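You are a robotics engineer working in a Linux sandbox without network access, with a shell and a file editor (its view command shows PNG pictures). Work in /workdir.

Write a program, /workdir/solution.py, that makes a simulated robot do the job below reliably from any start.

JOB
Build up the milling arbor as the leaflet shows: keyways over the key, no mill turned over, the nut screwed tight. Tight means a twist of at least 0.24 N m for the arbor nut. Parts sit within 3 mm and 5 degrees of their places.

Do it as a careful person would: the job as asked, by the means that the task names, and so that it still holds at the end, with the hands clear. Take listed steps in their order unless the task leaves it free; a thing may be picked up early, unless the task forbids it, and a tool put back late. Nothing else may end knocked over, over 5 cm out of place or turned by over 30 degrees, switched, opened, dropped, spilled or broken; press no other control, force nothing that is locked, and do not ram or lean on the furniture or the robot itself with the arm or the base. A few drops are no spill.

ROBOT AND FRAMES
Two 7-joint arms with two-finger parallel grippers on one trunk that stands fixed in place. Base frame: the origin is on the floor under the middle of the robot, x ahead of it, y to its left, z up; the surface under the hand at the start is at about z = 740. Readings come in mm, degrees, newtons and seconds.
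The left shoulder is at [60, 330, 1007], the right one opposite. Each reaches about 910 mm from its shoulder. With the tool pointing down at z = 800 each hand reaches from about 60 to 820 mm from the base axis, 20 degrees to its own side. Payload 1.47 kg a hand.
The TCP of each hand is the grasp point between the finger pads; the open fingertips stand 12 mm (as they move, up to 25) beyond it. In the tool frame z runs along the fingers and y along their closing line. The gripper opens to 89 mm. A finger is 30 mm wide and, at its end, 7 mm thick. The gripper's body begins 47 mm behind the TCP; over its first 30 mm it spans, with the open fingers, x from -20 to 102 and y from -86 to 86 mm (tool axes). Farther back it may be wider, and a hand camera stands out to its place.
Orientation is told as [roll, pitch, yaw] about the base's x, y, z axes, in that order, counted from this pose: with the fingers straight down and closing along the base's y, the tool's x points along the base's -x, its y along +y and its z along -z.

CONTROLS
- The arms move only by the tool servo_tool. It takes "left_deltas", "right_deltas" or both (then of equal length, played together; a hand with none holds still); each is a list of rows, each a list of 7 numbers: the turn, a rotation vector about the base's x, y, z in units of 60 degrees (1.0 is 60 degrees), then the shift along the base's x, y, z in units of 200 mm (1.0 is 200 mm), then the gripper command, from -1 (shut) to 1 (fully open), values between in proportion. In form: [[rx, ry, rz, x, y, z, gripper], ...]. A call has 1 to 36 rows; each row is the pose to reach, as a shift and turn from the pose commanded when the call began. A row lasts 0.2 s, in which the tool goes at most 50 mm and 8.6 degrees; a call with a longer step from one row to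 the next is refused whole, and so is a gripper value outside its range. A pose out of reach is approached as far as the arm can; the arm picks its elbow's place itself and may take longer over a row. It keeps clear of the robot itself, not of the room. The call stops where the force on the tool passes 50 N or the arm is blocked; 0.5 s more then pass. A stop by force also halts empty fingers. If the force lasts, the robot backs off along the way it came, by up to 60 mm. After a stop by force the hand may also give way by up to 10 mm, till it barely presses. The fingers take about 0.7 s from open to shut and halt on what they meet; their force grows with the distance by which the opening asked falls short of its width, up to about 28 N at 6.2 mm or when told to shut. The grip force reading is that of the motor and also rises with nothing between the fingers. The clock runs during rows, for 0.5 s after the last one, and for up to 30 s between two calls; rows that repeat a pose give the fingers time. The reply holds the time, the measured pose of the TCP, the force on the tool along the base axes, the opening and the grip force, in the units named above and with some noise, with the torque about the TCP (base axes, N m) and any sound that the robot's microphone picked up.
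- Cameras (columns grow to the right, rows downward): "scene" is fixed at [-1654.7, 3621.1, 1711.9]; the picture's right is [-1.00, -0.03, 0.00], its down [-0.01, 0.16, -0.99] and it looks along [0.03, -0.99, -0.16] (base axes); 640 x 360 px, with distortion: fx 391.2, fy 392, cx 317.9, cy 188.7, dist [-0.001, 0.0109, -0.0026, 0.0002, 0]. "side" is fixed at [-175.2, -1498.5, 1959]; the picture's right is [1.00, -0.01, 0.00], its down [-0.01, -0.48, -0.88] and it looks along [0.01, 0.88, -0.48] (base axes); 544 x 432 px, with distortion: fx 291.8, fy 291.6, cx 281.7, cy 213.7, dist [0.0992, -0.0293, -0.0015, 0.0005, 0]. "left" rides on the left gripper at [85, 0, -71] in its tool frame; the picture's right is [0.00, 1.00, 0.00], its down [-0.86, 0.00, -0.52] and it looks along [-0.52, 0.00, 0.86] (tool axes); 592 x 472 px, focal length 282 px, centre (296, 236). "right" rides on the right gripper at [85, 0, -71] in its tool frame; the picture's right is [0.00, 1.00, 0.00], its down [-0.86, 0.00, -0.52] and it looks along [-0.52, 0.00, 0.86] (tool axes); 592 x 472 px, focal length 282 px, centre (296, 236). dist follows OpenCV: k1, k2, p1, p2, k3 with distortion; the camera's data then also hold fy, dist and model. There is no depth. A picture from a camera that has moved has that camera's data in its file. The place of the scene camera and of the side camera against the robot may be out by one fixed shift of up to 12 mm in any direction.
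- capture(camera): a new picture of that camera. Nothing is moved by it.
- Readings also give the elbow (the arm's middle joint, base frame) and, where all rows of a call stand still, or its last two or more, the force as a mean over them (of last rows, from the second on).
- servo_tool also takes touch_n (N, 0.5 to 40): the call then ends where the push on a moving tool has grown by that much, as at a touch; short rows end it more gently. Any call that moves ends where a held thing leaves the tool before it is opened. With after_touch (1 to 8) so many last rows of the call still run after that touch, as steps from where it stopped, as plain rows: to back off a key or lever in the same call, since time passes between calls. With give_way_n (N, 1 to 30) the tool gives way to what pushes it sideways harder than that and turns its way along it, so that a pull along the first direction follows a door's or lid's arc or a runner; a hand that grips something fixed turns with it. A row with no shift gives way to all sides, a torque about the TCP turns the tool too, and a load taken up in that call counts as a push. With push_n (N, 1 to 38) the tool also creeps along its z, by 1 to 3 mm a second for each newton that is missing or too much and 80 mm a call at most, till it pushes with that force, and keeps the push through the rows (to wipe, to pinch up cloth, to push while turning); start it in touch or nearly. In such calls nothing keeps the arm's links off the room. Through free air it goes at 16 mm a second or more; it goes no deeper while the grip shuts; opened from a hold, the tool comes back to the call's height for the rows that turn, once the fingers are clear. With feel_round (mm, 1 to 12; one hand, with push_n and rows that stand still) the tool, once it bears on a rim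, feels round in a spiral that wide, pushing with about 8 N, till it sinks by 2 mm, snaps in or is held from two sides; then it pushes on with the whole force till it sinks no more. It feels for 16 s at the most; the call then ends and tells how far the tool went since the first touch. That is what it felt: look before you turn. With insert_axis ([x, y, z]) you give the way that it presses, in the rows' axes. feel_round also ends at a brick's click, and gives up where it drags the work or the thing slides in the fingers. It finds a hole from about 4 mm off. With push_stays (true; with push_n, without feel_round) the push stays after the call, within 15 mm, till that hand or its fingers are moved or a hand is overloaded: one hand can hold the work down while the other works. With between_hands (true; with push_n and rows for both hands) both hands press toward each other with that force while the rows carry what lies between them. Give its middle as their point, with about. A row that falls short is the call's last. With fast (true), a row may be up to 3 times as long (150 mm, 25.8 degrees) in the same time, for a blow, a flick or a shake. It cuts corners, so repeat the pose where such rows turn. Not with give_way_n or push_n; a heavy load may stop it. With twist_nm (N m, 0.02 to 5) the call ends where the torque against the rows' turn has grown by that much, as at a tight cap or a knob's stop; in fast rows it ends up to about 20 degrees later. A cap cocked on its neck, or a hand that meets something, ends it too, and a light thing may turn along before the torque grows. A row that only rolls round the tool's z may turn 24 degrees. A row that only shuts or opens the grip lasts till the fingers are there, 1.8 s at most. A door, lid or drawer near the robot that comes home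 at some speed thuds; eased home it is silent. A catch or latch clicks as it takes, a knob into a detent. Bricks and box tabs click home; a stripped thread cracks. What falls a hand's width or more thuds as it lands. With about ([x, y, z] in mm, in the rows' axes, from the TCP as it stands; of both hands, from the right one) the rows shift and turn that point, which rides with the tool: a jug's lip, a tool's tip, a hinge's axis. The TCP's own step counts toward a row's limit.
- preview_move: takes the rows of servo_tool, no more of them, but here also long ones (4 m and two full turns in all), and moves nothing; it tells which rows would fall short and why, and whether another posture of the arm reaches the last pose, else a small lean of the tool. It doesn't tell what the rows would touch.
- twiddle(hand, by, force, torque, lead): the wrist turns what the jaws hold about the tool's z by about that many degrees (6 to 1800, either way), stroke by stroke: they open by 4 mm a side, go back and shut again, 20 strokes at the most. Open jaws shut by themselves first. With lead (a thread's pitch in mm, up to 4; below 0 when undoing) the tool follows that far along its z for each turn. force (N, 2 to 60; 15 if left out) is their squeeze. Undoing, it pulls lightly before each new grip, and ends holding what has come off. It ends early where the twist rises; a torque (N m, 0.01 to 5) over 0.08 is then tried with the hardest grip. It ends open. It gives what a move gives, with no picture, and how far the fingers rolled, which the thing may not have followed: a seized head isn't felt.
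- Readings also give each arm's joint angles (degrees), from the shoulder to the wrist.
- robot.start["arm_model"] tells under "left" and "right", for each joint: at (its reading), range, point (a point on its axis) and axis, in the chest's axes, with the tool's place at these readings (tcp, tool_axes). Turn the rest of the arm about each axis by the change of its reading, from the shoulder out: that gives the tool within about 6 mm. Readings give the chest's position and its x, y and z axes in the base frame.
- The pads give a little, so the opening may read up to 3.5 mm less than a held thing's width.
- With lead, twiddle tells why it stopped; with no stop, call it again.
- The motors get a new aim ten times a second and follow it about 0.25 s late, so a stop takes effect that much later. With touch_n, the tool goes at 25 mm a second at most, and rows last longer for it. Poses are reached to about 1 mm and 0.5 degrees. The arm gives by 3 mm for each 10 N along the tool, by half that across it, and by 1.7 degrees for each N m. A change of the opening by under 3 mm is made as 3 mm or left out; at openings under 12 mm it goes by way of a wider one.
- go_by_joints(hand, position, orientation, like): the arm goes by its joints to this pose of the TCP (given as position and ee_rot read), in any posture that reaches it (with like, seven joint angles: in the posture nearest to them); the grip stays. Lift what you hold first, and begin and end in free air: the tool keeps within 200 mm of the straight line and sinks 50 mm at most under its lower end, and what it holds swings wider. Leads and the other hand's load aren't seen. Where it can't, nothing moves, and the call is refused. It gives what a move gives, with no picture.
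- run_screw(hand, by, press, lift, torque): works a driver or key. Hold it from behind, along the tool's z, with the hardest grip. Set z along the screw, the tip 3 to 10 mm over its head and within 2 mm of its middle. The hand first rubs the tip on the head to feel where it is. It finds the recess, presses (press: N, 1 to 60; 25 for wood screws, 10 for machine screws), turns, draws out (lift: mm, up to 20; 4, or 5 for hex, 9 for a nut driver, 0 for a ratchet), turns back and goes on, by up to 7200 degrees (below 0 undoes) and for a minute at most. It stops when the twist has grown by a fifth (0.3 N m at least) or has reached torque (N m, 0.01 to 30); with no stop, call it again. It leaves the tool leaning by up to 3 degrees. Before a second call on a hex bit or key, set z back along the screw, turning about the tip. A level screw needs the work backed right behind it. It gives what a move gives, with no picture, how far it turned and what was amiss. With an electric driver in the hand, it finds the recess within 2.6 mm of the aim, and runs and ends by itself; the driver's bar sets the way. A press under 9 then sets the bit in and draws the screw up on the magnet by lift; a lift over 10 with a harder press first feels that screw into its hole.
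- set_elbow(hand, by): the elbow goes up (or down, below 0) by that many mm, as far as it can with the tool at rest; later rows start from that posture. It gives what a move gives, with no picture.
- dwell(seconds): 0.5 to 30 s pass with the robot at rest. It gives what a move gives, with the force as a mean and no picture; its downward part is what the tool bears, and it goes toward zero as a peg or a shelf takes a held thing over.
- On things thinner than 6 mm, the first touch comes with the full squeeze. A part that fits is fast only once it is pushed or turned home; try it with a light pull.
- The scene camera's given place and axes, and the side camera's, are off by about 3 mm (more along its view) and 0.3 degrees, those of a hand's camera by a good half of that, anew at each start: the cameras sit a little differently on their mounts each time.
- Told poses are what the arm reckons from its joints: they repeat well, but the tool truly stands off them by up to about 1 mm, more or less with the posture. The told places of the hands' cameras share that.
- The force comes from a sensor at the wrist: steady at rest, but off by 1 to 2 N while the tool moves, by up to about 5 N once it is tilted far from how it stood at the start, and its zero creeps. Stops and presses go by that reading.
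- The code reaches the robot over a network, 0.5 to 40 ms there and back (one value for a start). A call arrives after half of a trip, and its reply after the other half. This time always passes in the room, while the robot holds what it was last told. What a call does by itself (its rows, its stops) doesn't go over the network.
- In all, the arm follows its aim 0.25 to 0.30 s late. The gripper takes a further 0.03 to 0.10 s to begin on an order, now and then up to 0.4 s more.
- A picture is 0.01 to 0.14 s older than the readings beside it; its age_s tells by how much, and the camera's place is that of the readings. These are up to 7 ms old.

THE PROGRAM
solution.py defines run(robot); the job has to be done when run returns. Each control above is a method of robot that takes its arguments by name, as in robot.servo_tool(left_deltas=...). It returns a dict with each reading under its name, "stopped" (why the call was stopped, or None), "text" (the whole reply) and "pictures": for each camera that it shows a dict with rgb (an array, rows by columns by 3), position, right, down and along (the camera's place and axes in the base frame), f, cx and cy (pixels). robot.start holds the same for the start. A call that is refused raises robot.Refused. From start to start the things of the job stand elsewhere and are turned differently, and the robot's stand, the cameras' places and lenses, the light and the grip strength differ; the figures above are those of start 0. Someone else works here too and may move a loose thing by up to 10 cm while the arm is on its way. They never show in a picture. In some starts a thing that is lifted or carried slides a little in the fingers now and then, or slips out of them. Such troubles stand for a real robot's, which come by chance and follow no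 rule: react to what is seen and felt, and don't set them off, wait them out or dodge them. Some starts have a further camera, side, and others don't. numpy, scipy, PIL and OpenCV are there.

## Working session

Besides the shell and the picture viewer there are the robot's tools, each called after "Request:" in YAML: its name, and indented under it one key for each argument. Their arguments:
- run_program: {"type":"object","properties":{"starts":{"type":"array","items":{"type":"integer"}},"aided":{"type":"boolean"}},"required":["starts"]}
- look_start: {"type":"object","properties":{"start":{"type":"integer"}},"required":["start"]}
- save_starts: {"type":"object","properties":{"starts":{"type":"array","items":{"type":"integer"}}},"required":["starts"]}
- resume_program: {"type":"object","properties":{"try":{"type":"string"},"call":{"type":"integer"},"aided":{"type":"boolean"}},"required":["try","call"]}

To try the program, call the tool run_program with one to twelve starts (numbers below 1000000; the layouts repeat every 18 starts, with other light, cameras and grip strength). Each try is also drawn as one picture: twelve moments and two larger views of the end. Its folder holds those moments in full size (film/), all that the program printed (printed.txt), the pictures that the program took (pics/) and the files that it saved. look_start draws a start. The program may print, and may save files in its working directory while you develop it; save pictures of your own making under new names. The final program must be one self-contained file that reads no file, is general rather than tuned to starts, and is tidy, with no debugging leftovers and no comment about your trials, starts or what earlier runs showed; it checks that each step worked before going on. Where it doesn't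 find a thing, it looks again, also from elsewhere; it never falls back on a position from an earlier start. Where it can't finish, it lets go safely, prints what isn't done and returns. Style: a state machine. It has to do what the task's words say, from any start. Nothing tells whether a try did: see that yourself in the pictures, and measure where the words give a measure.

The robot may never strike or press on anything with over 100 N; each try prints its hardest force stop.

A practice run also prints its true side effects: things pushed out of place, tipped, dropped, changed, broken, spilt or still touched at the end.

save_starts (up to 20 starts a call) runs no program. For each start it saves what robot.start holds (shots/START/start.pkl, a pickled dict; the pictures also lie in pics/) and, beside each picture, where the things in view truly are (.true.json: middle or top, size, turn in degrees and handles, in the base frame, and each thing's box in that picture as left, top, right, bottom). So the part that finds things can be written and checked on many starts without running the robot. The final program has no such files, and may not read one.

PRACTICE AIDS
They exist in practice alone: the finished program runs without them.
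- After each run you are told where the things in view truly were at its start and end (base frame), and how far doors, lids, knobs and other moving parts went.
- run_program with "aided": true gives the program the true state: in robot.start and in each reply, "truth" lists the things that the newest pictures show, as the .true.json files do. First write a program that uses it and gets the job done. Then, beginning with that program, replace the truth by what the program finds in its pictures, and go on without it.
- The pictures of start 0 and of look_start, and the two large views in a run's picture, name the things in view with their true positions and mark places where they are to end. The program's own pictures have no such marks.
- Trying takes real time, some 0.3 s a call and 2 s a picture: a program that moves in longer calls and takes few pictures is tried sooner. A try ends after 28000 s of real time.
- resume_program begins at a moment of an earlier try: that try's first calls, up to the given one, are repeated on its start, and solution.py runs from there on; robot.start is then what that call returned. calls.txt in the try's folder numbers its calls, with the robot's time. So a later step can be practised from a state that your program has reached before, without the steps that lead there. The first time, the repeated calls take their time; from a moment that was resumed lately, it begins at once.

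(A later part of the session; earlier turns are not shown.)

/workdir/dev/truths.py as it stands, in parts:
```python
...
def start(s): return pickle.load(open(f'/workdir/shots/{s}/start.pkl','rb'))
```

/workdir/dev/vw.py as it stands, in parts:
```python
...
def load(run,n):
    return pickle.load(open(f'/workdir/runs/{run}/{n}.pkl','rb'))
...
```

```bash
cd /workdir/dev && cat p4_job.py shim.py aid.py
```

```text
# ---------------------------------------------------------------- the job

@dataclass
class Hold:
    """A part in the fingers, in the tool's frame."""
    centre: np.ndarray          # of its upper face
    keyway: float               # the keyway's bearing less the hand's yaw


class Job:
    def __init__(self, robot):
        self.link = Link(robot)
        self.arms = [Arm(self.link, "left"), Arm(self.link, "right")]
        self.arbor = self.leaflet = None
        self.parts = []
        self.done = 0
        self.tries = 0
        self.part = self.way = self.hold = None

    @property
    def kind(self):
        return LEAFLET_ORDER[self.done]

    @property
    def seat(self):
        return FIRST_SEAT + sum(kind.height for kind in LEAFLET_ORDER[:self.done])

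    @property
    def arm(self):
        return self.way.arm

    @property
    def builders(self):
        return [arm for arm in self.arms if arm.reaches(at(self.arbor.xy, TIP + 42), tool_axes(0))]

    def other(self, arm):
        return self.arms[1 - self.arms.index(arm)]

    def balls(self):
        return obstacles(self.arbor, self.leaflet, [part for part in self.parts if part is not self.part])

    def run(self):
        state = self.survey
        while state is not None:
            log("STATE", state.__name__, self.done)
            state = state()

    def survey(self):
        views = []
        for arm in self.arms:
            arm.park()
        for arm in self.arms:
            arm.set_jaws(arm.OPEN)
            for x, y in ((560, 330), (600, 90)):
                arm.travel(np.array([x, arm.side * y, 1080.0]), arm.side * 20)
                views.append(arm.look()); tag('survey')
            arm.park()
        self.arbor, self.leaflet, self.parts = truth_survey()
        return self.choose

    def over_arbor(self, arm):
        return arm.entry(self.arbor.xy, tool_axes(0))

    def gauge(self, arm):
        self.other(arm).park()
        arm.set_jaws(arm.OPEN)
        outward = bearing(self.arbor.xy - arm.shoulder[:2])
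        yaws = outward + arm.side * np.array([45, 135, 225, 315])
        arm.travel(self.over_arbor(arm), yaws[0])
        arm.look(); tag('plate')
        arm.go(at(self.arbor.xy, TIP + 42))
        for yaw in yaws:
            arm.go(at(self.arbor.xy, TIP + 18), yaw, 0)
            arm.look(); tag('gauge')
        arm.go(at(self.arbor.xy, TIP + 42))
        arm.rise()
        arm.arbor_xy = self.arbor.xy.copy()

    def fits_arbor(self, arm, yaw, keyway):
        if keyway is None:
            return True
        return abs(arm.last_joint(self.arbor.xy, yaw + self.arbor.key - keyway)) < arm.ROLL_LIMIT

    def choose(self):
        options = []
        for self.part in [part for part in self.parts if part.kind is self.kind]:
            balls = self.balls()
            ways = [way for arm in self.builders for way in approaches(arm, self.part.xy, self.kind, [0], balls)
                    if self.fits_arbor(way.arm, way.yaw, self.part.keyway)]
            if not ways:
                leans = [0, -4, 4, -8, 8, -12, 12, -16, 16, -20, 20]
                ways = [way for arm in self.arms for way in approaches(arm, self.part.xy, self.kind, leans, balls)]
                for way in ways:
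                    way.cost += 100
            for way in ways:
                options.append((way.cost + np.linalg.norm(self.part.xy - self.arbor.xy) / 100, self.part, way))
        _, self.part, self.way = min(options, key=lambda option: option[0])
        log('way', self.part, self.way.arm.name, self.way)
        if self.arm in self.builders and self.arm.arbor_xy is None:
            self.gauge(self.arm)
        return self.inspect

    def inspect(self):
        arm, way = self.arm, self.way
        self.other(arm).park()
        arm.travel(way.entry, way.yaw, way.lean)
        arm.look(); tag('entry')
        arm.jaws = 2 * ready_opening(self.kind) / arm.OPEN - 1
        arm.go(way.hover, way.yaw, way.lean)
        view = arm.look(); tag('hover', kind=self.kind.name)
        xy, keyway = truth_part(self.kind, self.part.xy)
        moved = np.linalg.norm(xy - self.part.xy) > 6
        self.part.xy, self.part.keyway = xy, keyway
        if moved or (way.cost < 100 and not self.fits_arbor(arm, way.yaw, keyway)):
            arm.go(way.entry)
            return self.choose
        return self.grasp

    def grasp(self):
        arm, way, kind = self.arm, self.way, self.kind
        point = grasp_point(self.part.xy, kind, way.yaw, way.lean)
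        arm.go(point + 24 * UP, way.yaw, way.lean)
        arm.shift(at(point - arm.position, -27), touch_n=2)
        touch = arm.position[2]
        log('touch', touch - point[2])
        growth = fingertip(kind.diameter) - fingertip(ready_opening(kind))
        arm.shift((growth + (0 if kind is ANGLE else 0.8)) * UP)
        arm.set_jaws(0)
        floor = BENCH + touch - point[2]
        arm.look(); tag('grip', kind=kind.name, floor=floor)
        xy, keyway = truth_part(kind, self.part.xy)
        centre = (at(xy, floor + kind.height) - arm.position) @ arm.axes
        centre[1] = 0
        self.hold = Hold(centre, None if keyway is None else keyway - arm.yaw)
        log('hold', self.hold, arm.opening)
        arm.go(way.hover, way.yaw, way.lean, step=15)
        arm.go(way.entry, way.yaw, way.lean)
        return self.carry if way.cost < 100 else self.set_down

    def set_down(self):
        arm, kind, balls = self.arm, self.kind, self.balls()
        spots = [np.array([x, y]) for x in np.arange(380.0, 640, 30) for y in np.arange(-390.0, 400, 30)]
        spots.sort(key=lambda spot: np.linalg.norm(spot - self.part.xy))
        for spot in spots:
            if (np.linalg.norm(balls[:, :2] - spot, axis=1) - balls[:, 3]).min() < kind.diameter / 2 + 45:
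                continue
            if not any(np.linalg.norm(spot - other.shoulder[:2]) < 640 for other in self.builders):
                continue
            ways = list(approaches(arm, spot, kind, [self.way.lean], balls))
            if ways:
                break
        way = min(ways, key=lambda way: way.cost + abs(wrap(way.yaw - arm.yaw)) / 30)
        arm.go(way.entry, way.yaw, way.lean)
        arm.go(way.hover, way.yaw, way.lean)
        arm.shift(-(HOVER + 2) * UP, touch_n=3)
        self.part.xy = (arm.position + arm.axes @ self.hold.centre)[:2]
        self.part.keyway = None
        arm.set_jaws(ready_opening(kind))
        arm.go(way.hover)
        arm.go(way.entry)
        return self.choose

    def aim(self, yaw, bottom):
        """Where the TCP has to be for the held part to stand on the arbor's axis, its lower face at this height."""
        return at(self.arm.arbor_xy, bottom + self.kind.height) - tool_axes(yaw) @ self.hold.centre

    @property
    def bottom(self):
        return (self.arm.position + self.arm.axes @ self.hold.centre)[2] - self.kind.height

    def carry(self):
        arm = self.arm
        if self.kind is NUT:
            yaw = bearing(self.arbor.xy - arm.shoulder[:2]) + 180
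        else:
            yaw = self.arbor.key - self.hold.keyway
        arm.go(self.over_arbor(arm), yaw, 0)
        if arm.opening < self.kind.diameter - 5:
            arm.look(); tag('lost')
            raise Stuck('lost')
        arm.go(self.aim(yaw, TIP + 10), yaw, 0)
        arm.look(); tag('over', kind=self.kind.name, centre=self.hold.centre)
        arm.go(self.aim(yaw, TIP + 3), yaw, 0)
        self.parts = [part for part in self.parts if part is not self.part]
        return self.screw if self.kind is NUT else self.thread

    def thread(self):
        arm = self.arm
        goal = max(self.seat - 1.5, self.bottom - (arm.position[2] - (TIP - 45)))
        arm.shift((TIP - 8 - self.bottom) * UP, touch_n=4)
        for attempt in range(8):
            arm.shift((goal - self.bottom) * UP, touch_n=11)
            log('thread', round(self.bottom, 1), 'goal', round(goal, 1), (arm.position + arm.axes @ self.hold.centre)[:2] - arm.arbor_xy)
            if self.bottom < goal + 5.5:
                break
            if abs(self.bottom - KEY_TOP) < 5:
                arm.shift([0, 0, 1], turn=(-1) ** attempt * 4 * (attempt + 1))
            else:
                arm.shift(at(arm.force / 3, 0))
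        else:
            raise Stuck('thread')
        arm.look(); tag('in', kind=self.kind.name, centre=self.hold.centre)
        arm.set_jaws(ready_opening(self.kind))
        arm.go(at(arm.position, TIP + 42))
        return self.check

    def check(self):
        arm = self.arm
        yaw = bearing(self.arbor.xy - arm.shoulder[:2]) + arm.side * 35
        arm.jaws = 1.0
        arm.go(at(self.arbor.xy - 40 * heading(yaw), TIP + 42), yaw, 0)
        arm.look(); tag('check', kind=self.kind.name, seat=self.seat)
        arm.rise()
        self.done += 1
        return self.choose

    def screw(self):
        arm = self.arm
        arm.shift(-14 * UP, step=1.5, touch_n=4)
        log('nut at', self.bottom)
        arm.look(); tag('nut')
        yaw = arm.yaw
        for k in range(4):
            reply = self.link.call("twiddle", hand=arm.name, by=720 if k < 2 else 1000, force=15, torque=0.4, lead=1.5)
            arm.jaws = 2 * arm.opening / arm.OPEN - 1
            arm.go(at(self.aim(yaw, 0), arm.position[2]), yaw, 0)
            if 'too hard' in reply['text']:
                break
        arm.set_jaws(0)
        arm.play([[0, 0, -k * 1.0 / 60, 0, 0, 0, -1] for k in range(1, 31)], twist_nm=0.33)
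        arm.set_jaws(50)
        arm.go(at(arm.position, TIP + 42))
        arm.look(); tag('end')
        log([(t['name'],t['centre'],t['yaw'],t['tilt']) for t in _STATE['truth'] if t['centre'][2]>785])
        arm.park()
        return None


# ---- development recorder
import pickle, time
np.set_printoptions(precision=2, suppress=True)
_LOG = open('log.txt', 'w'); _REC = []; _STATE = {'truth': [], 'start': None}
def log(*a): print(*a, file=_LOG, flush=True)
def tag(name, **kw):
    _REC[-1].update(tag=name, **kw)
class Recorder:
    def __init__(s, robot):
        s._r = robot; s.start = robot.start; s.Refused = robot.Refused; s.last = robot.start; s.n = 0
        _STATE['start'] = robot.start.get('truth'); _STATE['truth'] = robot.start.get('truth')
    def __getattr__(s, name):
        def f(**kw):
            s.n += 1
            try: r = getattr(s._r, name)(**kw)
            except s.Refused as e:
                log(s.n, name, 'REFUSED', e); raise
            if name == 'capture':
                h = kw['camera']; _STATE['truth'] = r.get('truth')
                p = dict(r['pictures'][h]); p['rgb'] = cv2.imencode('.png', p['rgb'])[1]
                _REC.append({'n': s.n, 'hand': h, 'pic': p, 'truth': r.get('truth'), 'tag': _STATE.get('state'), 'read': {k: v for k, v in s.last.items() if k.startswith(h)}})
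                log(s.n, 'capture', h, len(_REC) - 1)
                return r
            s.last = r
            h = kw.get('hand') or ('left' if 'left_deltas' in kw else 'right')
            extra = [l for l in r['text'].split('\n') if not l.startswith(('left', 'right', 'chest', 'time', 'truth'))]
            opts = {k: v for k, v in kw.items() if not k.endswith('deltas') and k not in ('hand', 'like', 'position', 'orientation')}
            log(s.n, f"{r['time_s']:.1f}", name[:5], h[0], opts or '', r[h + '_position'], r[h + '_ee_rot'], 'F', r[h + '_force'], 'T', r[h + '_wrist_torque'], 'w', r[h + '_gripper_width'], r[h + '_finger_force'], 'q', [int(v) for v in r[h + '_joint angles']], [e.replace('the force on the tool changed by as much as was asked; the commanded pose now lies on the row\'s line, as far along as the tool got', 'TOUCH') for e in extra] or '')
            return r
        return f
def run(robot):
    t0 = time.process_time()
    try: Job(Recorder(robot)).run()
    except Exception as e:
        import traceback; log(traceback.format_exc()); print('EXC', repr(e)[:200])
    finally:
        pickle.dump(_REC, open('rec.pkl', 'wb')); log('cpu', time.process_time() - t0)
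class View:
    def __init__(s, *a): pass
_ARB={0:(590,0),1:(590,150),2:(590,0),3:(590,-50),4:(590,-250),5:(640,0),6:(590,150),7:(640,100),8:(590,50),9:(590,50),10:(590,100),11:(640,100),12:(640,100),13:(590,150),14:(590,-50),15:(590,0),16:(590,150),17:(640,-100)}
_FIRST={0: [[701.0, 177.0], [718.0, -254.0], [436.0, 153.0], [446.0, -62.0]], 1: [[416.0, 366.0], [661.0, 299.0], [673.0, 152.0], [554.0, -4.0]], 2: [[707.0, 312.0], [714.0, -60.0], [482.0, 69.0], [449.0, -3.0]], 3: [[455.0, -117.0], [768.0, -408.0], [738.0, 166.0], [591.0, -330.0]], 4: [[507.0, -374.0], [634.0, -97.0], [676.0, -277.0], [745.0, -158.0]], 5: [[495.0, 417.0], [519.0, 14.0], [520.0, 135.0], [494.0, -213.0]], 6: [[687.0, 107.0], [680.0, -123.0], [701.0, 258.0], [570.0, -132.0]], 7: [[719.0, 228.0], [769.0, 55.0], [788.0, 439.0], [619.0, -218.0]], 8: [[553.0, -49.0], [617.0, -255.0], [605.0, 199.0], [729.0, 30.0]], 9: [[605.0, 176.0], [457.0, -97.0], [638.0, 394.0], [747.0, -144.0]], 10: [[546.0, 414.0], [664.0, 183.0], [633.0, 328.0], [632.0, -271.0]], 11: [[686.0, 9.0], [766.0, -61.0], [587.0, 460.0], [629.0, -174.0]], 12: [[654.0, 338.0], [555.0, 66.0], [713.0, 228.0], [709.0, -7.0]], 13: [[417.0, 57.0], [483.0, -52.0], [634.0, 313.0], [477.0, 171.0]], 14: [[713.0, 281.0], [556.0, -431.0], [730.0, 131.0], [717.0, -412.0]], 15: [[357.0, 216.0], [437.0, 176.0], [465.0, 42.0], [668.0, 36.0]], 16: [[669.0, 93.0], [459.0, 74.0], [752.0, 246.0], [569.0, 23.0]], 17: [[537.0, 103.0], [644.0, 37.0], [790.0, -47.0], [520.0, -127.0]]}
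def truth_survey():
    th={}
    for r in [{'truth':_STATE['start']}]+_REC:
        for t in r['truth']: th[(t['name'],tuple(t['centre']))]=t
    names={k.name:k for k in KINDS}
    parts=[Part(names[t['name']],np.array(t['centre'][:2])) for t in th.values() if t['name'] in names]
    s=max(_FIRST,key=lambda s:sum(any(np.allclose(p.xy,q) for p in parts) for q in _FIRST[s]))
    lf=[t for t in th.values() if t['name']=='leaflet']; log('layout',s,len(parts),lf)
    A=np.array(_ARB[s],float)
    if lf:
        c=np.array(lf[0]['centre'][:2]); b=heading(lf[0]['yaw']+90); a=heading(lf[0]['yaw']+180); c=c-b*96
    else: c=A+[200,0]; a=heading(90)
    return Arbor(A,180.0),Leaflet(c-a*210,c+a*210),parts
def truth_part(kind,xy):
    T=[t for t in _STATE['truth'] if t['name']==kind.name]
    t=min(T,key=lambda t:np.linalg.norm(t['centre'][:2]-xy))
    return np.array(t['centre'][:2]),None if kind is NUT else wrap(t['yaw']-90)
```

```bash
cd /workdir/dev && cat collect.py c1.py g1.py t2.py s3.py recs.py vw.py truths.py; ls /workdir /workdir/runs /workdir/runs/* | head -80
```

```text
class Job:
    def __init__(self, robot):
        self.link = Link(robot)
        self.arms = [Arm(self.link, "left"), Arm(self.link, "right")]
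    def run(self):
        for arm in self.arms: arm.park()
        for arm in self.arms:
            for y in (440, 250, 60):
                arm.travel(np.array([560, arm.side * y, 1080.0]), arm.side * 90)
                arm.look(); tag('survey')
            arm.park()
        arbor, leaflet, parts = truth_survey()
        arm = self.arms[0 if arbor.xy[1] > 0 else 1]
        xy = arbor.xy + np.random.uniform(-2, 2, 2)
        outward = bearing(xy - arm.shoulder[:2])
        yaws = outward + arm.side * np.array([45, 135, 225, 315])
        arm.travel(arm.entry(xy, tool_axes(0)), yaws[0])
        arm.look(); tag('plate', arbor=arbor.xy)
        arm.go(at(xy, TIP + 42))
        for yaw in yaws:
            arm.go(at(xy, TIP + 18), yaw, 0)
            arm.look(); tag('gauge', arbor=arbor.xy)
        yaw = -arm.side * 90
        arm.go(at(xy, TIP + 18), yaw, 0)
        arm.go(at(xy + 75 * heading(yaw) + [-20, 0], TIP + 18), yaw, 0)
        arm.look(); tag('top', arbor=arbor.xy)
from recs import *
import time,sys
for f in ('p1_head','p2a','p2b','p2d','p2e'): exec(open(f+'.py').read())
exec(open('aid.py').read().split('\n')[2])
np.set_printoptions(precision=2,suppress=True,linewidth=200)
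def job(run):
    R=rec(run); A=np.array(_ARB[int(run.split('start')[1])%18],float); G={}; out=[]
    for i,r in enumerate(R):
        if r['tag']=='plate':
            G[r['hand']]=gauge_tip([(View(g['pic']),pose(g)[1]) for g in R[i+1:i+5]],A)
    for n,r in enumerate([r for r in R if r['tag']=='check']):
        xy,e,_=G[r['hand']]; v=View(r['pic'],pose(r)[1]@e)
        l,s,c=height_on_arbor(v,LEAFLET_ORDER[n],xy,180,r['seat'])
        row=[c[5]*10,s[l<4].max(),s[l>7].max()]
        if n<10:
            l,s,c=height_on_arbor(v,LEAFLET_ORDER[n+1],xy,180,r['seat']+LEAFLET_ORDER[n].height); row+=[s[l<4].max(),s[l>7].max()]
        else: row+=[0,0]
        out.append((n,run,row))
    return out
from multiprocessing import Pool
if __name__=='__main__':
    with Pool(2) as P: O=sum(P.map(job,[r for r in RUNS if r[:3] in ('006','008')]),[])
    for n in range(11):
        L=np.array([o[2] for o in O if o[0]==n]); N=np.array([o[2] for o in O if o[0]==n-1]+[[0]*5])
        print(n,LEAFLET_ORDER[n].name[:5],'col',L[:,0].round(0),'at seat min %.2f'%L[:,1].min(),'ratio min %.2f'%(L[:,1]/L[:,2]).min(),'| absent: seat max %.2f high max %.2f'%(N[:,3].max(),N[:,4].max()), 'ratio max %.2f'%(N[:,3]/(N[:,4]+1e-6)).max())
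from recs import *
import time,sys
for f in ('p1_head','p2a','p2b','p2d'): exec(open(f+'.py').read())
exec(open('aid.py').read().split('\n')[2])
np.set_printoptions(precision=2,suppress=True)
O=pickle.load(open('/tmp/t1.pkl','rb')); K={k.name:k for k in KINDS}; GG=[]
for run in RUNS:
    if run=='009_start22': continue
    R=rec(run); A=np.array(_ARB[int(run.split('start')[1])%18],float)
    for i,r in enumerate(R):
        if r['tag']!='plate': continue
        t0=time.time()
        G=[g for g in R[i+1:i+6] if g['tag'] in('gauge','top')]
        S=[(View(g['pic']),pose(g)[1]) for g in G]
        xy,e,pl=gauge_tip(S,A+[2,-2])
        V=[View(g['pic'],a@e) for g,(_,a) in zip(G,S)]
        ar=square_up(View(r['pic'],pose(r)[1]@e),Arbor(xy,181.5))
        each=[]
        for v in V:
            o=tip_outline(v,xy); each.append(np.abs(climb(lambda x:v.edge(at(x,0)+o[0],o[1]).mean(),xy,[.3,.3])-xy).max())
        L=np.array([o[5:8] for o in O if o[3]=='grip' and o[0]==run and o[2]==r['hand'] and o[4]!='arbor nut'])
        print(run[4:],r['hand'][0],'plate',ar.xy-xy,round(ar.key,2),'tip',xy-A,e,'%.2f'%pl,np.array(each).round(1),'key %.2f %.2f'%(key_darkness(V[:4],xy,180),key_darkness(V[:4],xy,0)),'%.1fs'%(time.time()-t0), (L.mean(0)+[e[0]+.92*e[2],e[1],0]) if len(L) else '')
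from recs import *
import sys,time
for f in ('p1_head','p2a','p2b'): exec(open(f+'.py').read())
np.set_printoptions(precision=2,suppress=True)
K={k.name:k for k in KINDS}
def job(run):
    out=[]; R=rec(run); seen=set()
    for i,r in enumerate(R):
        if r['tag']=='over':
            k=K[r['kind']]; g=R[i-1]; F=[]
            for q in (g,r):
                p,A,e=pose(q); c=p+A@r['centre']
                f=find_face(View(q['pic']),k,c,6,keyway=F[0][2]+e[2] if F else None,scale=F[0][1] if F else .98)
                F.append(((at(f.xy,c[2])-p)@A,f.scale,f.keyway-e[2],f.plainness))
            out.append(('over',run,i,k.name,*(F[1][0]-F[0][0])[:2],(1-F[1][1]/F[0][1])*(71+r['centre'][2]),0 if k is NUT else wrap(F[1][2]-F[0][2]),F[1][3]))
        if r['tag']=='hover' and r['kind'] not in seen:
            seen.add(r['kind']); k=K[r['kind']]; p,A,e=pose(r); t=near(r,k.name,p)
            if t is None or np.linalg.norm(t['centre'][:2]-p[:2])>30: continue
            v=View(r['pic'])
            out.append(('hover',run,i,k.name,*[find_face(v,o,at(t['centre'],740+o.height),12,scale=.98).plainness for o in KINDS],find_face(v,k,at(t['centre']+A@[45,45,0],740+k.height),12).plainness))
    return out
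from multiprocessing import Pool
if __name__=='__main__':
    with Pool(2) as P: O=sum(P.map(job,[r for r in RUNS if r[:3] in ('006','008')]),[])
    for k in K:
        L=np.array([o[4:] for o in O if o[0]=='hover' and o[3]==k]); j=list(K).index(k)
        print(k[:10].ljust(10),'own min %.2f'%L[:,j].min(),'others max',L.max(0),'margin',(L[:,j:j+1]-L).min(0))
    L=np.array([o[4:] for o in O if o[0]=='over']); print('over mad',1.48*np.median(np.abs(L-np.median(L,0)),0),np.median(L,0))
    for o in O:
        if o[0]=='over' and (np.abs(o[4:6]).max()>.5 or abs(o[6])>1.8 or abs(o[7])>2.5): print(o[1:4],np.array(o[4:]))
from recs import *
import time,sys
from truths import truth
for f in ('p1_head','p2a','p2b','p2c'): exec(open(f+'.py').read())
exec(open('aid.py').read().split('\n')[2])
np.set_printoptions(precision=1,suppress=True)
K={k.name:k for k in KINDS}
def job(run):
    R=[r for r in rec(run) if r['tag']=='survey']; t0=time.time()
    th={(t['name'],tuple(t['centre'])):t for r in R for t in r['truth']}.values()
    C=[Chart(View(r['pic'])) for r in R]
    lf=find_leaflet(C); ar=find_plate(C,lf); P=find_parts(C,ar,lf,FIRST_SEAT,LEAFLET_ORDER)
    P.sort(key=lambda p:-p.score)
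    err=[min([np.linalg.norm(p.xy-t['centre'][:2]) for t in th if t['name']==p.kind.name]+[99]) for p in P]
    t=([t for t in [*th,*truth(int(run.split('start')[1])%18)] if t['name']=='leaflet']+[{'centre':[0,0],'yaw':-90}])[0]; c=np.array(t['centre'][:2])-96*heading(t['yaw']+90)
    return f"{run} lf {(lf.left+lf.right)/2-c} {wrap(bearing(lf.back)-t['yaw']-90):.1f} {find_leaflet.score:.2f} {find_plate.score:.2f} arb {ar.xy-_ARB[int(run.split('start')[1])%18]} {ar.key:.1f} n {len(P)} err {max(err):.1f} low {P[-1].kind.name[:4]} {P[-1].score:.2f} rest {find_parts.left} {time.time()-t0:.0f}s"
from multiprocessing import Pool
if __name__=='__main__':
    with Pool(2) as P: print('\n'.join(P.map(job,[r for r in RUNS if r[:3] in sys.argv[1:]])))
import pickle,glob,cv2,numpy as np,os
from vw import *
def rec(run):
    R=pickle.load(open(f'/workdir/runs/{run}/rec.pkl','rb'))
    for r in R:
        r['pic']['rgb']=cv2.imdecode(r['pic']['rgb'],1); r['run']=run
    return R
RUNS=[os.path.basename(os.path.dirname(p)) for p in sorted(glob.glob('/workdir/runs/*/rec.pkl'))]
from scipy.spatial.transform import Rotation
def tool_axes(yaw, lean=0.0, roll=0.0):
    return Rotation.from_euler("xyz", [roll, lean, yaw], degrees=True).as_matrix() * [-1, 1, -1]
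HH={'long collar':16,'short collar':9,'side mill':10,'slab mill':20,'angle mill':11,'running bush':22,'arbor nut':14}
def pose(r):
    p=np.array(r['read'][r['hand']+'_position']); e=r['read'][r['hand']+'_ee_rot']; return p,tool_axes(e[2],e[1],e[0]),e
def near(r,kind,p):
    T=[t for t in (r['truth'] or []) if t['name']==kind]
    return min(T,key=lambda t:np.linalg.norm(np.array(t['centre'])[:len(p)]-p)) if T else None
def wrap(a): return (a+180)%360-180
import pickle,cv2,numpy as np
def load(run,n):
    return pickle.load(open(f'/workdir/runs/{run}/{n}.pkl','rb'))
def up(pic): return pic['rgb'][::-1,::-1,::-1].copy()
def big(im,k): return cv2.resize(im,None,fx=k,fy=k,interpolation=cv2.INTER_CUBIC)
def grid(ims,c):
    h=max(i.shape[0] for i in ims); w=max(i.shape[1] for i in ims)
    ims=[cv2.copyMakeBorder(i,0,h-i.shape[0],0,w-i.shape[1],cv2.BORDER_CONSTANT) for i in ims]
    while len(ims)%c: ims.append(np.zeros_like(ims[0]))
    return np.vstack([np.hstack(ims[i:i+c]) for i in range(0,len(ims),c)])
def save(n,im): cv2.imwrite(f'/workdir/view/{n}.png',im)
def project(pic,P):
    d=np.asarray(P,float)-np.asarray(pic['position'],float)
    z=d@np.asarray(pic['along']); return np.stack([pic['cx']+pic['f']*(d@np.asarray(pic['right']))/z, pic['cy']+pic['f']*(d@np.asarray(pic['down']))/z],-1)
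def warp(pic,o,u,v,nu,nv,interp=cv2.INTER_CUBIC):
    a,b=np.meshgrid(np.arange(nu),np.arange(nv))
    P=np.asarray(o,float)+a[...,None]*np.asarray(u,float)+b[...,None]*np.asarray(v,float)
    q=project(pic,P).astype(np.float32)
    return cv2.remap(pic['rgb'][...,::-1].copy(),q[...,0]-0.5,q[...,1]-0.5,interp)
def gam(im,g=0.6): return (255*(im/255.)**g).astype(np.uint8)
import json,glob,pickle,numpy as np
def truth(s):
    th={}
    for f in glob.glob(f'/workdir/shots/{s}/pics/*.true.json'):
        for x in json.load(open(f))['things']: th[(x['name'],tuple(x['centre']))]=x
    return list(th.values())
def start(s): return pickle.load(open(f'/workdir/shots/{s}/start.pkl','rb'))
/workdir:
dev
pics
runs
shots
solution.py
start0
view

/workdir/runs:
002_start0
003_start0
004_start0
005_start0
005_start1
005_start7
006_start9
007_start9
008_start10
008_start17
008_start2
008_start3
008_start4
008_start5
008_start7
008_start8
009_start18
009_start19
009_start20
009_start21
009_start22
009_start23
009_start24
009_start25
009_start26
009_start27
009_start28
009_start29
010_start2

/workdir/runs/002_start0:
angle.pkl
arb0.pkl
arb1.pkl
bush.pkl
calls.txt
film
film.png
leaf0.pkl
leaf1.pkl
leaf2.pkl
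long.pkl
nut.pkl
pics
printed.txt
short.pkl
side.pkl
slab.pkl
solution.py
top0.pkl

/workdir/runs/003_start0:
cal0.pkl
cal180.pkl
cal270.pkl
cal90.pkl
calls.txt
film
film.png
long1_after.pkl
long1_held.pkl
long1_in.pkl
long1_low.pkl
long1_over.pkl
long1_over2.pkl
long1_pre.pkl
pics
printed.txt
short1_after.pkl
short1_held.pkl
```

```bash
cd /workdir/dev && nproc && free -g && python s3.py 009 && grep -n "STATE\|thread\|hold\|touch\|way" /workdir/runs/008_start3/log.txt | head -60; tail -3 /workdir/runs/008_start3/log.txt | cut -c1-400
```

```text
2
               total        used        free      shared  buff/cache   available
Mem:               3           0           3           0           0           3
Swap:              0           0           0
009_start18 lf [-4.5 -0.8] -1.0 0.96 0.90 arb [ 0.  -0.5] 180.0 n 12 err 5.2 low angl 0.75 rest {'n': 14, 'rest': array([0.3, 0.3], dtype=float32)} 5s
009_start19 lf [-3.   1.5] 0.0 0.95 0.93 arb [ 0. -2.] 180.0 n 12 err 2.9 low angl 0.75 rest {'n': 15, 'rest': array([0.3, 0.3, 0.3], dtype=float32)} 4s
009_start20 lf [-2.   0.3] -0.5 0.95 0.92 arb [0. 1.] 180.0 n 12 err 4.6 low angl 0.74 rest {'n': 14, 'rest': array([0.3, 0.3], dtype=float32)} 5s
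009_start21 lf [-4.6 -2.4] -0.5 0.92 0.89 arb [0.  1.5] 180.0 n 12 err 3.5 low angl 0.78 rest {'n': 14, 'rest': array([0.3, 0.3], dtype=float32)} 5s
009_start22 lf [-3.1  1. ] 0.0 0.94 0.87 arb [0.  0.5] 180.0 n 12 err 5.4 low runn 0.80 rest {'n': 14, 'rest': array([0.4, 0.3], dtype=float32)} 4s
009_start23 lf [935.   80.5] 0.0 0.93 0.86 arb [-0.5  1. ] 180.0 n 12 err 7.8 low angl 0.77 rest {'n': 14, 'rest': array([0.3, 0.3], dtype=float32)} 5s
009_start24 lf [-2.2  2.8] 0.0 0.94 0.93 arb [ 0. -2.] 180.0 n 12 err 4.7 low angl 0.70 rest {'n': 14, 'rest': array([0.3, 0.3], dtype=float32)} 4s
009_start25 lf [926.  149.5] 0.0 0.96 0.93 arb [1. 0.] 180.0 n 12 err 7.1 low angl 0.68 rest {'n': 13, 'rest': array([0.3], dtype=float32)} 5s
009_start26 lf [-0.4  1.4] -0.5 0.89 0.88 arb [1.5 2. ] 180.0 n 12 err 7.0 low side 0.83 rest {'n': 15, 'rest': array([0.3, 0.3, 0.2], dtype=float32)} 5s
009_start27 lf [-2.5  0.5] 0.0 0.96 0.87 arb [0.  0.5] 180.0 n 12 err 4.3 low angl 0.60 rest {'n': 13, 'rest': array([0.3], dtype=float32)} 5s
009_start28 lf [-6.2 -3.5] -0.5 0.94 0.90 arb [-3. -3.] 180.0 n 12 err 6.1 low runn 0.72 rest {'n': 14, 'rest': array([0.3, 0.3], dtype=float32)} 5s
009_start29 lf [933.5  44.5] 3.0 0.91 0.91 arb [-0.5 -1.5] 180.0 n 12 err 5.2 low angl 0.49 rest {'n': 13, 'rest': array([0.3], dtype=float32)} 5s
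1:STATE survey 0
17:STATE choose 0
18:way Part(kind=Kind(name='long collar', diameter=27, height=16), xy=array([ 455., -117.]), keyway=None) left Approach(arm=<<run_path>.Arm object at 0x7f85cefb92b0>, yaw=np.float64(-180.0), lean=0, cost=0.0)
33:STATE inspect 0
39:STATE choose 0
40:way Part(kind=Kind(name='long collar', diameter=27, height=16), xy=array([ 455., -117.]), keyway=27.0) left Approach(arm=<<run_path>.Arm object at 0x7f85cefb92b0>, yaw=np.float64(-120.0), lean=0, cost=0.0)
41:STATE inspect 0
46:STATE grasp 0
48:39 55.1 servo l {'touch_n': 2} [454.7, -117.0, 764.2] [0.2, 0.1, -120.0] F [-0.5, 0.3, 0.6] T [-0.03, -0.04, -0.01] w 40.9 0.1 q [48, 39, 0, 96, 0, 44, 108] ['stopped in row 11 (left hand): TOUCH']
49:touch 0.41570861301602235
53:hold Hold(centre=array([0.17, 0.  , 9.68]), keyway=147.0) 26.7
56:STATE carry 0
62:STATE thread 0
63:50 73.5 servo l {'touch_n': 4} [589.9, -50.4, 962.1] [0.1, 0.1, 33.2] F [-2.6, -1.3, -0.1] T [-0.06, 0.05, 0.0] w 26.7 27.9 q [19, 41, 27, 61, -18, 80, -102] 
64:51 75.2 servo l {'touch_n': 11} [589.6, -50.5, 958.6] [0.1, 0.1, 33.2] F [-2.7, -1.0, 1.1] T [-0.01, 0.06, 0.0] w 26.7 27.7 q [19, 41, 27, 62, -18, 79, -102] ['stopped in row 6 (left hand): TOUCH']
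65:thread 932.9 goal 874.0 [-0.57 -0.59]
67:53 81.4 servo l {'touch_n': 11} [588.8, -51.3, 899.0] [0.1, 0.1, 33.2] F [-2.5, -1.5, 0.5] T [-0.1, -0.01, -0.01] w 26.7 27.7 q [18, 43, 27, 70, -19, 70, -101] 
68:thread 873.3 goal 874.0 [-1.37 -1.39]
72:STATE check 0
76:STATE choose 1
77:way Part(kind=Kind(name='side mill', diameter=52, height=10), xy=array([ 431., -366.]), keyway=None) right Approach(arm=<<run_path>.Arm object at 0x7f85cfbeb4d0>, yaw=np.float64(-180.0), lean=0, cost=0.0)
93:STATE inspect 1
99:STATE choose 1
100:way Part(kind=Kind(name='side mill', diameter=52, height=10), xy=array([ 431., -366.]), keyway=-40.0) right Approach(arm=<<run_path>.Arm object at 0x7f85cfbeb4d0>, yaw=np.float64(-170.0), lean=0, cost=0.0)
101:STATE inspect 1
106:STATE grasp 1
108:85 125.9 servo r {'touch_n': 2} [431.6, -366.4, 760.2] [-0.1, 0.1, -169.7] F [0.0, 0.1, 0.6] T [0.01, 0.02, 0.0] w 66.0 0.1 q [-3, 7, -2, 149, 1, 23, -16] ['stopped in row 11 (right hand): TOUCH']
109:touch 0.7126278733655909
113:hold Hold(centre=array([-0.68,  0.  , 12.38]), keyway=129.6) 52.1
116:STATE carry 1
121:STATE thread 1
122:95 142.1 servo r {'touch_n': 4} [589.8, -50.5, 958.5] [0.2, 0.1, 50.1] F [0.1, -0.1, -1.3] T [0.01, 0.03, 0.0] w 52.1 27.5 q [15, 26, 15, 83, -7, 70, 162] 
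123:96 147.1 servo r {'touch_n': 11} [590.0, -49.2, 900.2] [0.0, 0.0, 50.3] F [0.8, 2.7, -0.2] T [0.09, 0.0, 0.01] w 52.1 27.6 q [14, 29, 17, 89, -9, 62, 163] 
124:thread 877.8 goal 877.3 [0.43 1.32]
128:STATE check 1
133:STATE choose 2
134:way Part(kind=Kind(name='short collar', diameter=27, height=9), xy=array([544., 223.]), keyway=None) left Approach(arm=<<run_path>.Arm object at 0x7f85cefb92b0>, yaw=np.float64(-130.0), lean=0, cost=0.0)
135:STATE inspect 2
141:STATE grasp 2
143:110 174.9 servo l {'touch_n': 2} [544.5, 223.0, 764.4] [-0.2, -0.2, -129.7] F [-0.8, 0.0, 0.6] T [0.03, -0.06, 0.0] w 40.9 0.1 q [6, 24, 5, 122, -4, 34, 65] ['stopped in row 11 (left hand): TOUCH']
144:touch 0.6157086130159541
148:hold Hold(centre=array([-0.17,  0.  , 16.79]), keyway=19.80000000000001) 26.7
151:STATE carry 2
156:STATE thread 2
157:120 189.1 servo l {'touch_n': 4} [590.4, -49.8, 962.7] [-0.1, 0.3, 159.9] F [-0.1, -0.3, -0.4] T [0.02, -0.02, 0.0] w 26.7 27.7 q [24, 40, 19, 62, -12, 78, 21] 
158:121 194.5 servo l {'touch_n': 11} [590.8, -51.0, 899.9] [0.1, 0.4, 160.0] F [0.8, -3.3, 1.1] T [-0.05, -0.03, 0.01] w 26.7 27.5 q [23, 41, 18, 71, -13, 69, 22] 
159:thread 874.1 goal 873.9 [ 0.74 -1.01]
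163:STATE check 2
168:STATE choose 3
169:way Part(kind=Kind(name='slab mill', diameter=42, height=20), xy=array([ 591., -330.]), keyway=None) right Approach(arm=<<run_path>.Arm object at 0x7f85cfbeb4d0>, yaw=np.float64(-160.0), lean=0, cost=0.0)
170:STATE inspect 3
176:STATE grasp 3
178:135 215.7 servo r {'touch_n': 2} [591.5, -330.1, 762.3] [0.0, -0.3, -159.9] F [0.4, 0.1, -0.1] T [-0.01, 0.07, 0.02] w 56.1 0.0 q [0, 29, 0, 113, 0, 37, -20] ['stopped in row 11 (right hand): TOUCH']
179:touch 0.68604839774423
183:hold Hold(centre=array([-0.78,  0.  ,  4.52]), keyway=117.9) 41.6
186:STATE carry 3
191:STATE thread 3
192:145 231.7 servo r {'touch_n': 4} [589.6, -50.3, 961.0] [0.1, 0.4, 62.1] F [0.5, -0.2, -1.6] T [0.02, 0.08, 0.01] w 41.6 27.6 q [30, 26, -2, 83, 1, 71, 145] 
193:146 236.9 servo r {'touch_n': 11} [589.7, -49.4, 899.7] [0.1, 0.2, 62.2] F [1.5, 3.2, -0.6] T [0.07, 0.07, 0.0] w 41.6 27.6 q [30, 28, -2, 89, 1, 62, 144] 
194:thread 875.2 goal 875.2 [0.05 1.28]
<run_path>.Stuck: the left hand did not get to [ 487. -238.  798.]

cpu 2.141832594
```

View /workdir/runs/008_start3/film.png

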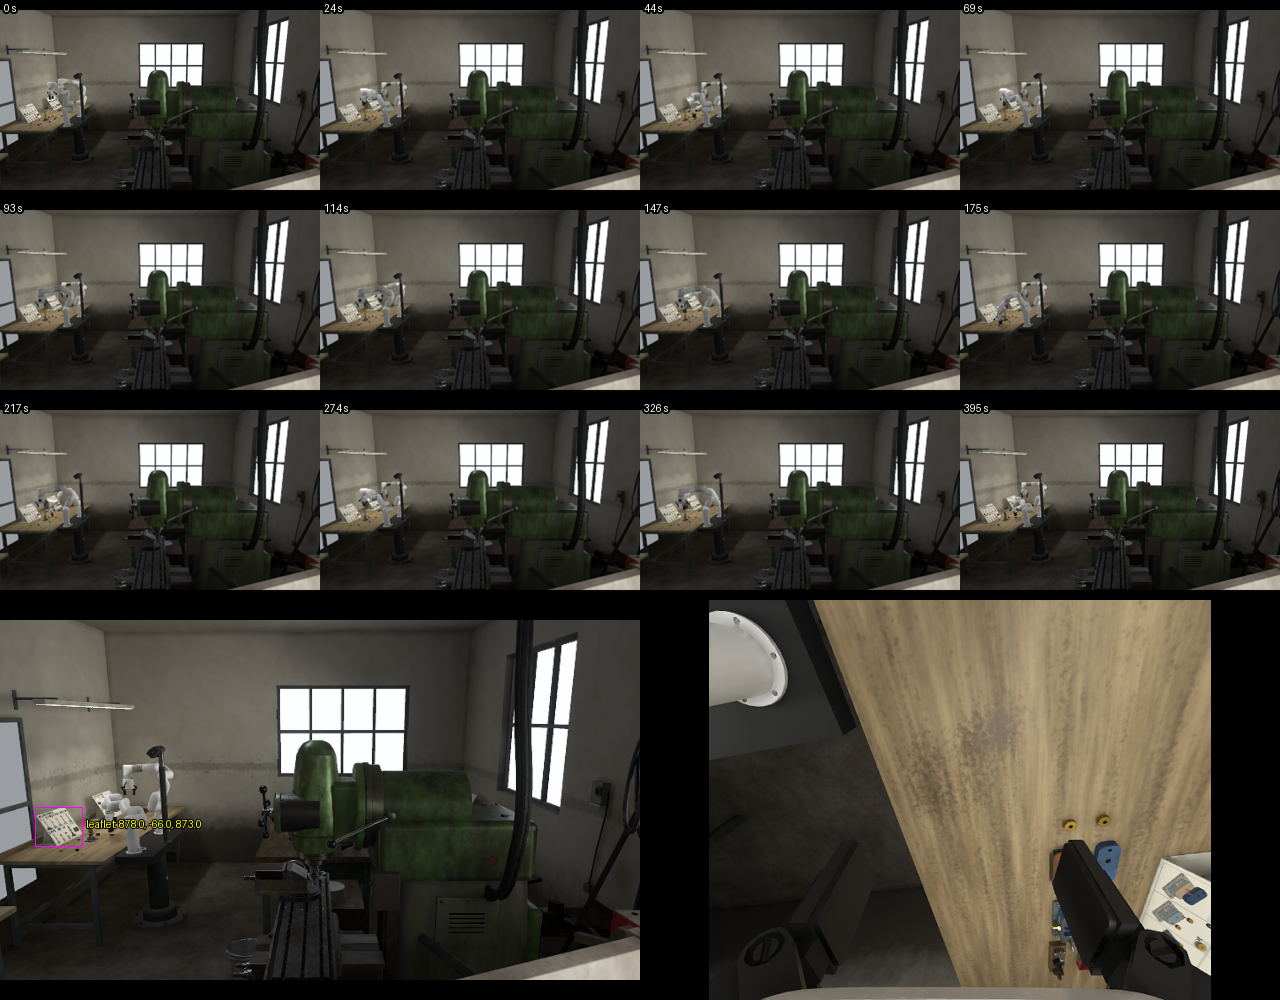

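```bash
cd /workdir/runs && grep -h "twidd" 00[5-9]*/log.txt 010*/log.txt | cut -c1-520 | sed 's/q \[[^]]*\]//' | tail -12; grep -h "left the tool" */log.txt | cut -c1-420; python - <<'E'
import pickle
s=pickle.load(open('/workdir/shots/0/start.pkl','rb'))
print(s['arm_model']['left']['range'])
E
cat /workdir/dev/v1.py | head -30
```

```text
358 678.6 twidd l {'by': 720, 'force': 15, 'torque': 0.4, 'lead': 1.5} [590.0, 0.5, 961.0] [0.5, 0.2, 147.9] F [0.4, -0.4, 0.0] T [0.08, 0.06, 0.0] w 47.6 0.1  ['fingers rolled: 720.0', 'strokes: 6']
360 729.5 twidd l {'by': 1000, 'force': 15, 'torque': 0.4, 'lead': 1.5} [590.4, 0.7, 958.8] [0.3, -0.3, 66.7] F [0.4, -0.6, 0.0] T [0.12, 0.05, -0.01] w 47.6 0.1  ['fingers rolled: 610.0', 'strokes: 6', 'stopped: the twist at the wrist rose to the torque asked for']
362 761.1 twidd l {'by': 1000, 'force': 15, 'torque': 0.4, 'lead': 1.5} [589.8, 0.6, 958.3] [0.0, -0.2, 133.1] F [0.2, -0.4, 0.0] T [0.06, 0.05, 0.0] w 47.6 0.1  ['fingers rolled: 195.0', 'strokes: 4', 'stopped: the twist at the wrist rose to the torque asked for']
351 606.7 twidd r {'by': 720, 'force': 15, 'torque': 0.4, 'lead': 1.5} [589.8, -249.2, 964.5] [-0.1, 0.4, -171.7] F [-0.1, -0.3, -0.3] T [0.06, -0.02, 0.01] w 47.6 0.0  ['fingers rolled: 720.0', 'strokes: 6']
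353 658.1 twidd r {'by': 720, 'force': 15, 'torque': 0.4, 'lead': 1.5} [590.2, -249.1, 962.1] [-0.3, 0.7, -171.6] F [-0.4, -0.4, -0.6] T [0.07, -0.06, 0.01] w 48.1 0.2  ['fingers rolled: 720.0', 'strokes: 6']
355 710.1 twidd r {'by': 1000, 'force': 15, 'torque': 0.4, 'lead': 1.5} [589.9, -249.3, 958.4] [0.0, 0.0, 84.4] F [-0.5, -0.5, -0.2] T [0.09, -0.08, 0.0] w 47.6 0.0  ['fingers rolled: 626.0', 'strokes: 6', 'stopped: it turns too hard, or the strokes slip, at about 0.39 N m']
371 627.8 twidd l {'by': 720, 'force': 15, 'torque': 0.4, 'lead': 1.5} [640.3, 0.5, 963.5] [-0.2, 0.1, 150.1] F [1.1, -1.3, -0.2] T [0.2, 0.16, 0.01] w 47.6 0.1  ['fingers rolled: 720.0', 'strokes: 6']
373 680.0 twidd l {'by': 720, 'force': 15, 'torque': 0.4, 'lead': 1.5} [639.9, 0.5, 960.9] [-0.2, 0.4, 149.5] F [0.9, -0.6, 0.2] T [0.1, 0.13, 0.0] w 47.6 0.1  ['fingers rolled: 720.0', 'strokes: 6']
375 731.4 twidd l {'by': 1000, 'force': 15, 'torque': 0.4, 'lead': 1.5} [640.1, 1.1, 957.8] [0.0, 0.1, 68.0] F [1.1, -0.6, 0.2] T [0.1, 0.14, 0.0] w 47.6 0.0  ['fingers rolled: 610.0', 'strokes: 6', 'stopped: it turns too hard, or the strokes slip, at about 0.37 N m']
359 625.7 twidd l {'by': 720, 'force': 15, 'torque': 0.4, 'lead': 1.5} [589.7, 51.0, 965.3] [0.8, 0.2, 151.9] F [-0.4, 0.8, -0.8] T [-0.11, -0.04, -0.03] w 48.0 0.1  ['fingers rolled: 720.0', 'strokes: 6']
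361 677.9 twidd l {'by': 720, 'force': 15, 'torque': 0.4, 'lead': 1.5} [590.4, 50.7, 962.1] [1.0, -0.3, 152.0] F [-0.2, 0.6, -0.6] T [-0.08, -0.03, -0.03] w 47.5 0.1  ['fingers rolled: 720.0', 'strokes: 6']
363 729.7 twidd l {'by': 1000, 'force': 15, 'torque': 0.4, 'lead': 1.5} [590.4, 50.1, 958.9] [0.1, -0.5, 71.2] F [-0.2, 0.6, -0.3] T [-0.07, -0.02, -0.03] w 47.5 0.1  ['fingers rolled: 609.0', 'strokes: 6', 'stopped: it turns too hard, or the strokes slip, at about 0.37 N m']
350 572.8 servo l  [598.4, 161.3, 1029.3] [-0.4, 0.1, -150.1] F [-0.7, -0.5, 0.0] T [0.04, -0.11, 0.02] w 0.0 19.3 q [12, 17, 6, 84, -2, 78, 48] ['heard: thud', 'stopped in row 11 (left hand): the held thing left the tool; the commanded pose is now the measured one']
238 394.6 servo l  [487.0, -237.6, 798.7] [0.0, 0.2, 179.8] F [-0.2, 0.1, -0.1] T [-0.03, -0.01, 0.0] w 21.4 2.8 q [52, 63, 0, 46, 0, 69, 53] ['stopped in row 5 (left hand): the held thing left the tool; the commanded pose is now the measured one']
69 108.9 servo l  [640.4, 100.4, 1029.8] [0.0, -0.1, 12.3] F [0.2, 0.1, -0.3] T [-0.01, 0.03, -0.01] w 0.7 3.6 q [4, 34, 28, 62, -15, 86, -138] ['heard: thud', 'stopped in row 8 (left hand): the held thing left the tool; the commanded pose is now the measured one']
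[[-175.0, 175.0], [-116.0, 118.0], [-175.0, 175.0], [-3.0, 181.0], [-175.0, 175.0], [-95.0, 178.0], [-175.0, 175.0]]
from recs import *
import sys
H={'long collar':16,'short collar':9,'side mill':10,'slab mill':20,'angle mill':11,'running bush':22,'arbor nut':14}
ims=[]
for kind in H:
  row=[]
  for run in RUNS:
    if run.startswith('007'): continue
    R=rec(run) if run not in globals().setdefault('C',{}) else C[run]; C[run]=R
    c=[r for r in R if r['tag']=='hover' and r.get('kind')==kind]
    if not c: row.append(np.zeros((140,140,3),np.uint8)); continue
    r=c[0]; p=np.array(r['read'][r['hand']+'_position'])
    T=[t for t in r['truth'] if t['name']==kind]
    if not T: row.append(np.zeros((140,140,3),np.uint8)); continue
    t=min(T,key=lambda t:np.linalg.norm(t['centre'][:2]-p[:2]))
    u=np.array(r['pic']['right']); u[2]=0; u=-u/np.linalg.norm(u); v=np.array([u[1],-u[0],0])
    k=0.5
    o=np.array([*t['centre'][:2],740+H[kind]])-70*k*(u+v)
    row.append(warp(r['pic'],o,u*k,v*k,140,140))
  ims+=row
save('a',grid(ims,9))grep: 010*/log.txt: No such file or directory
```

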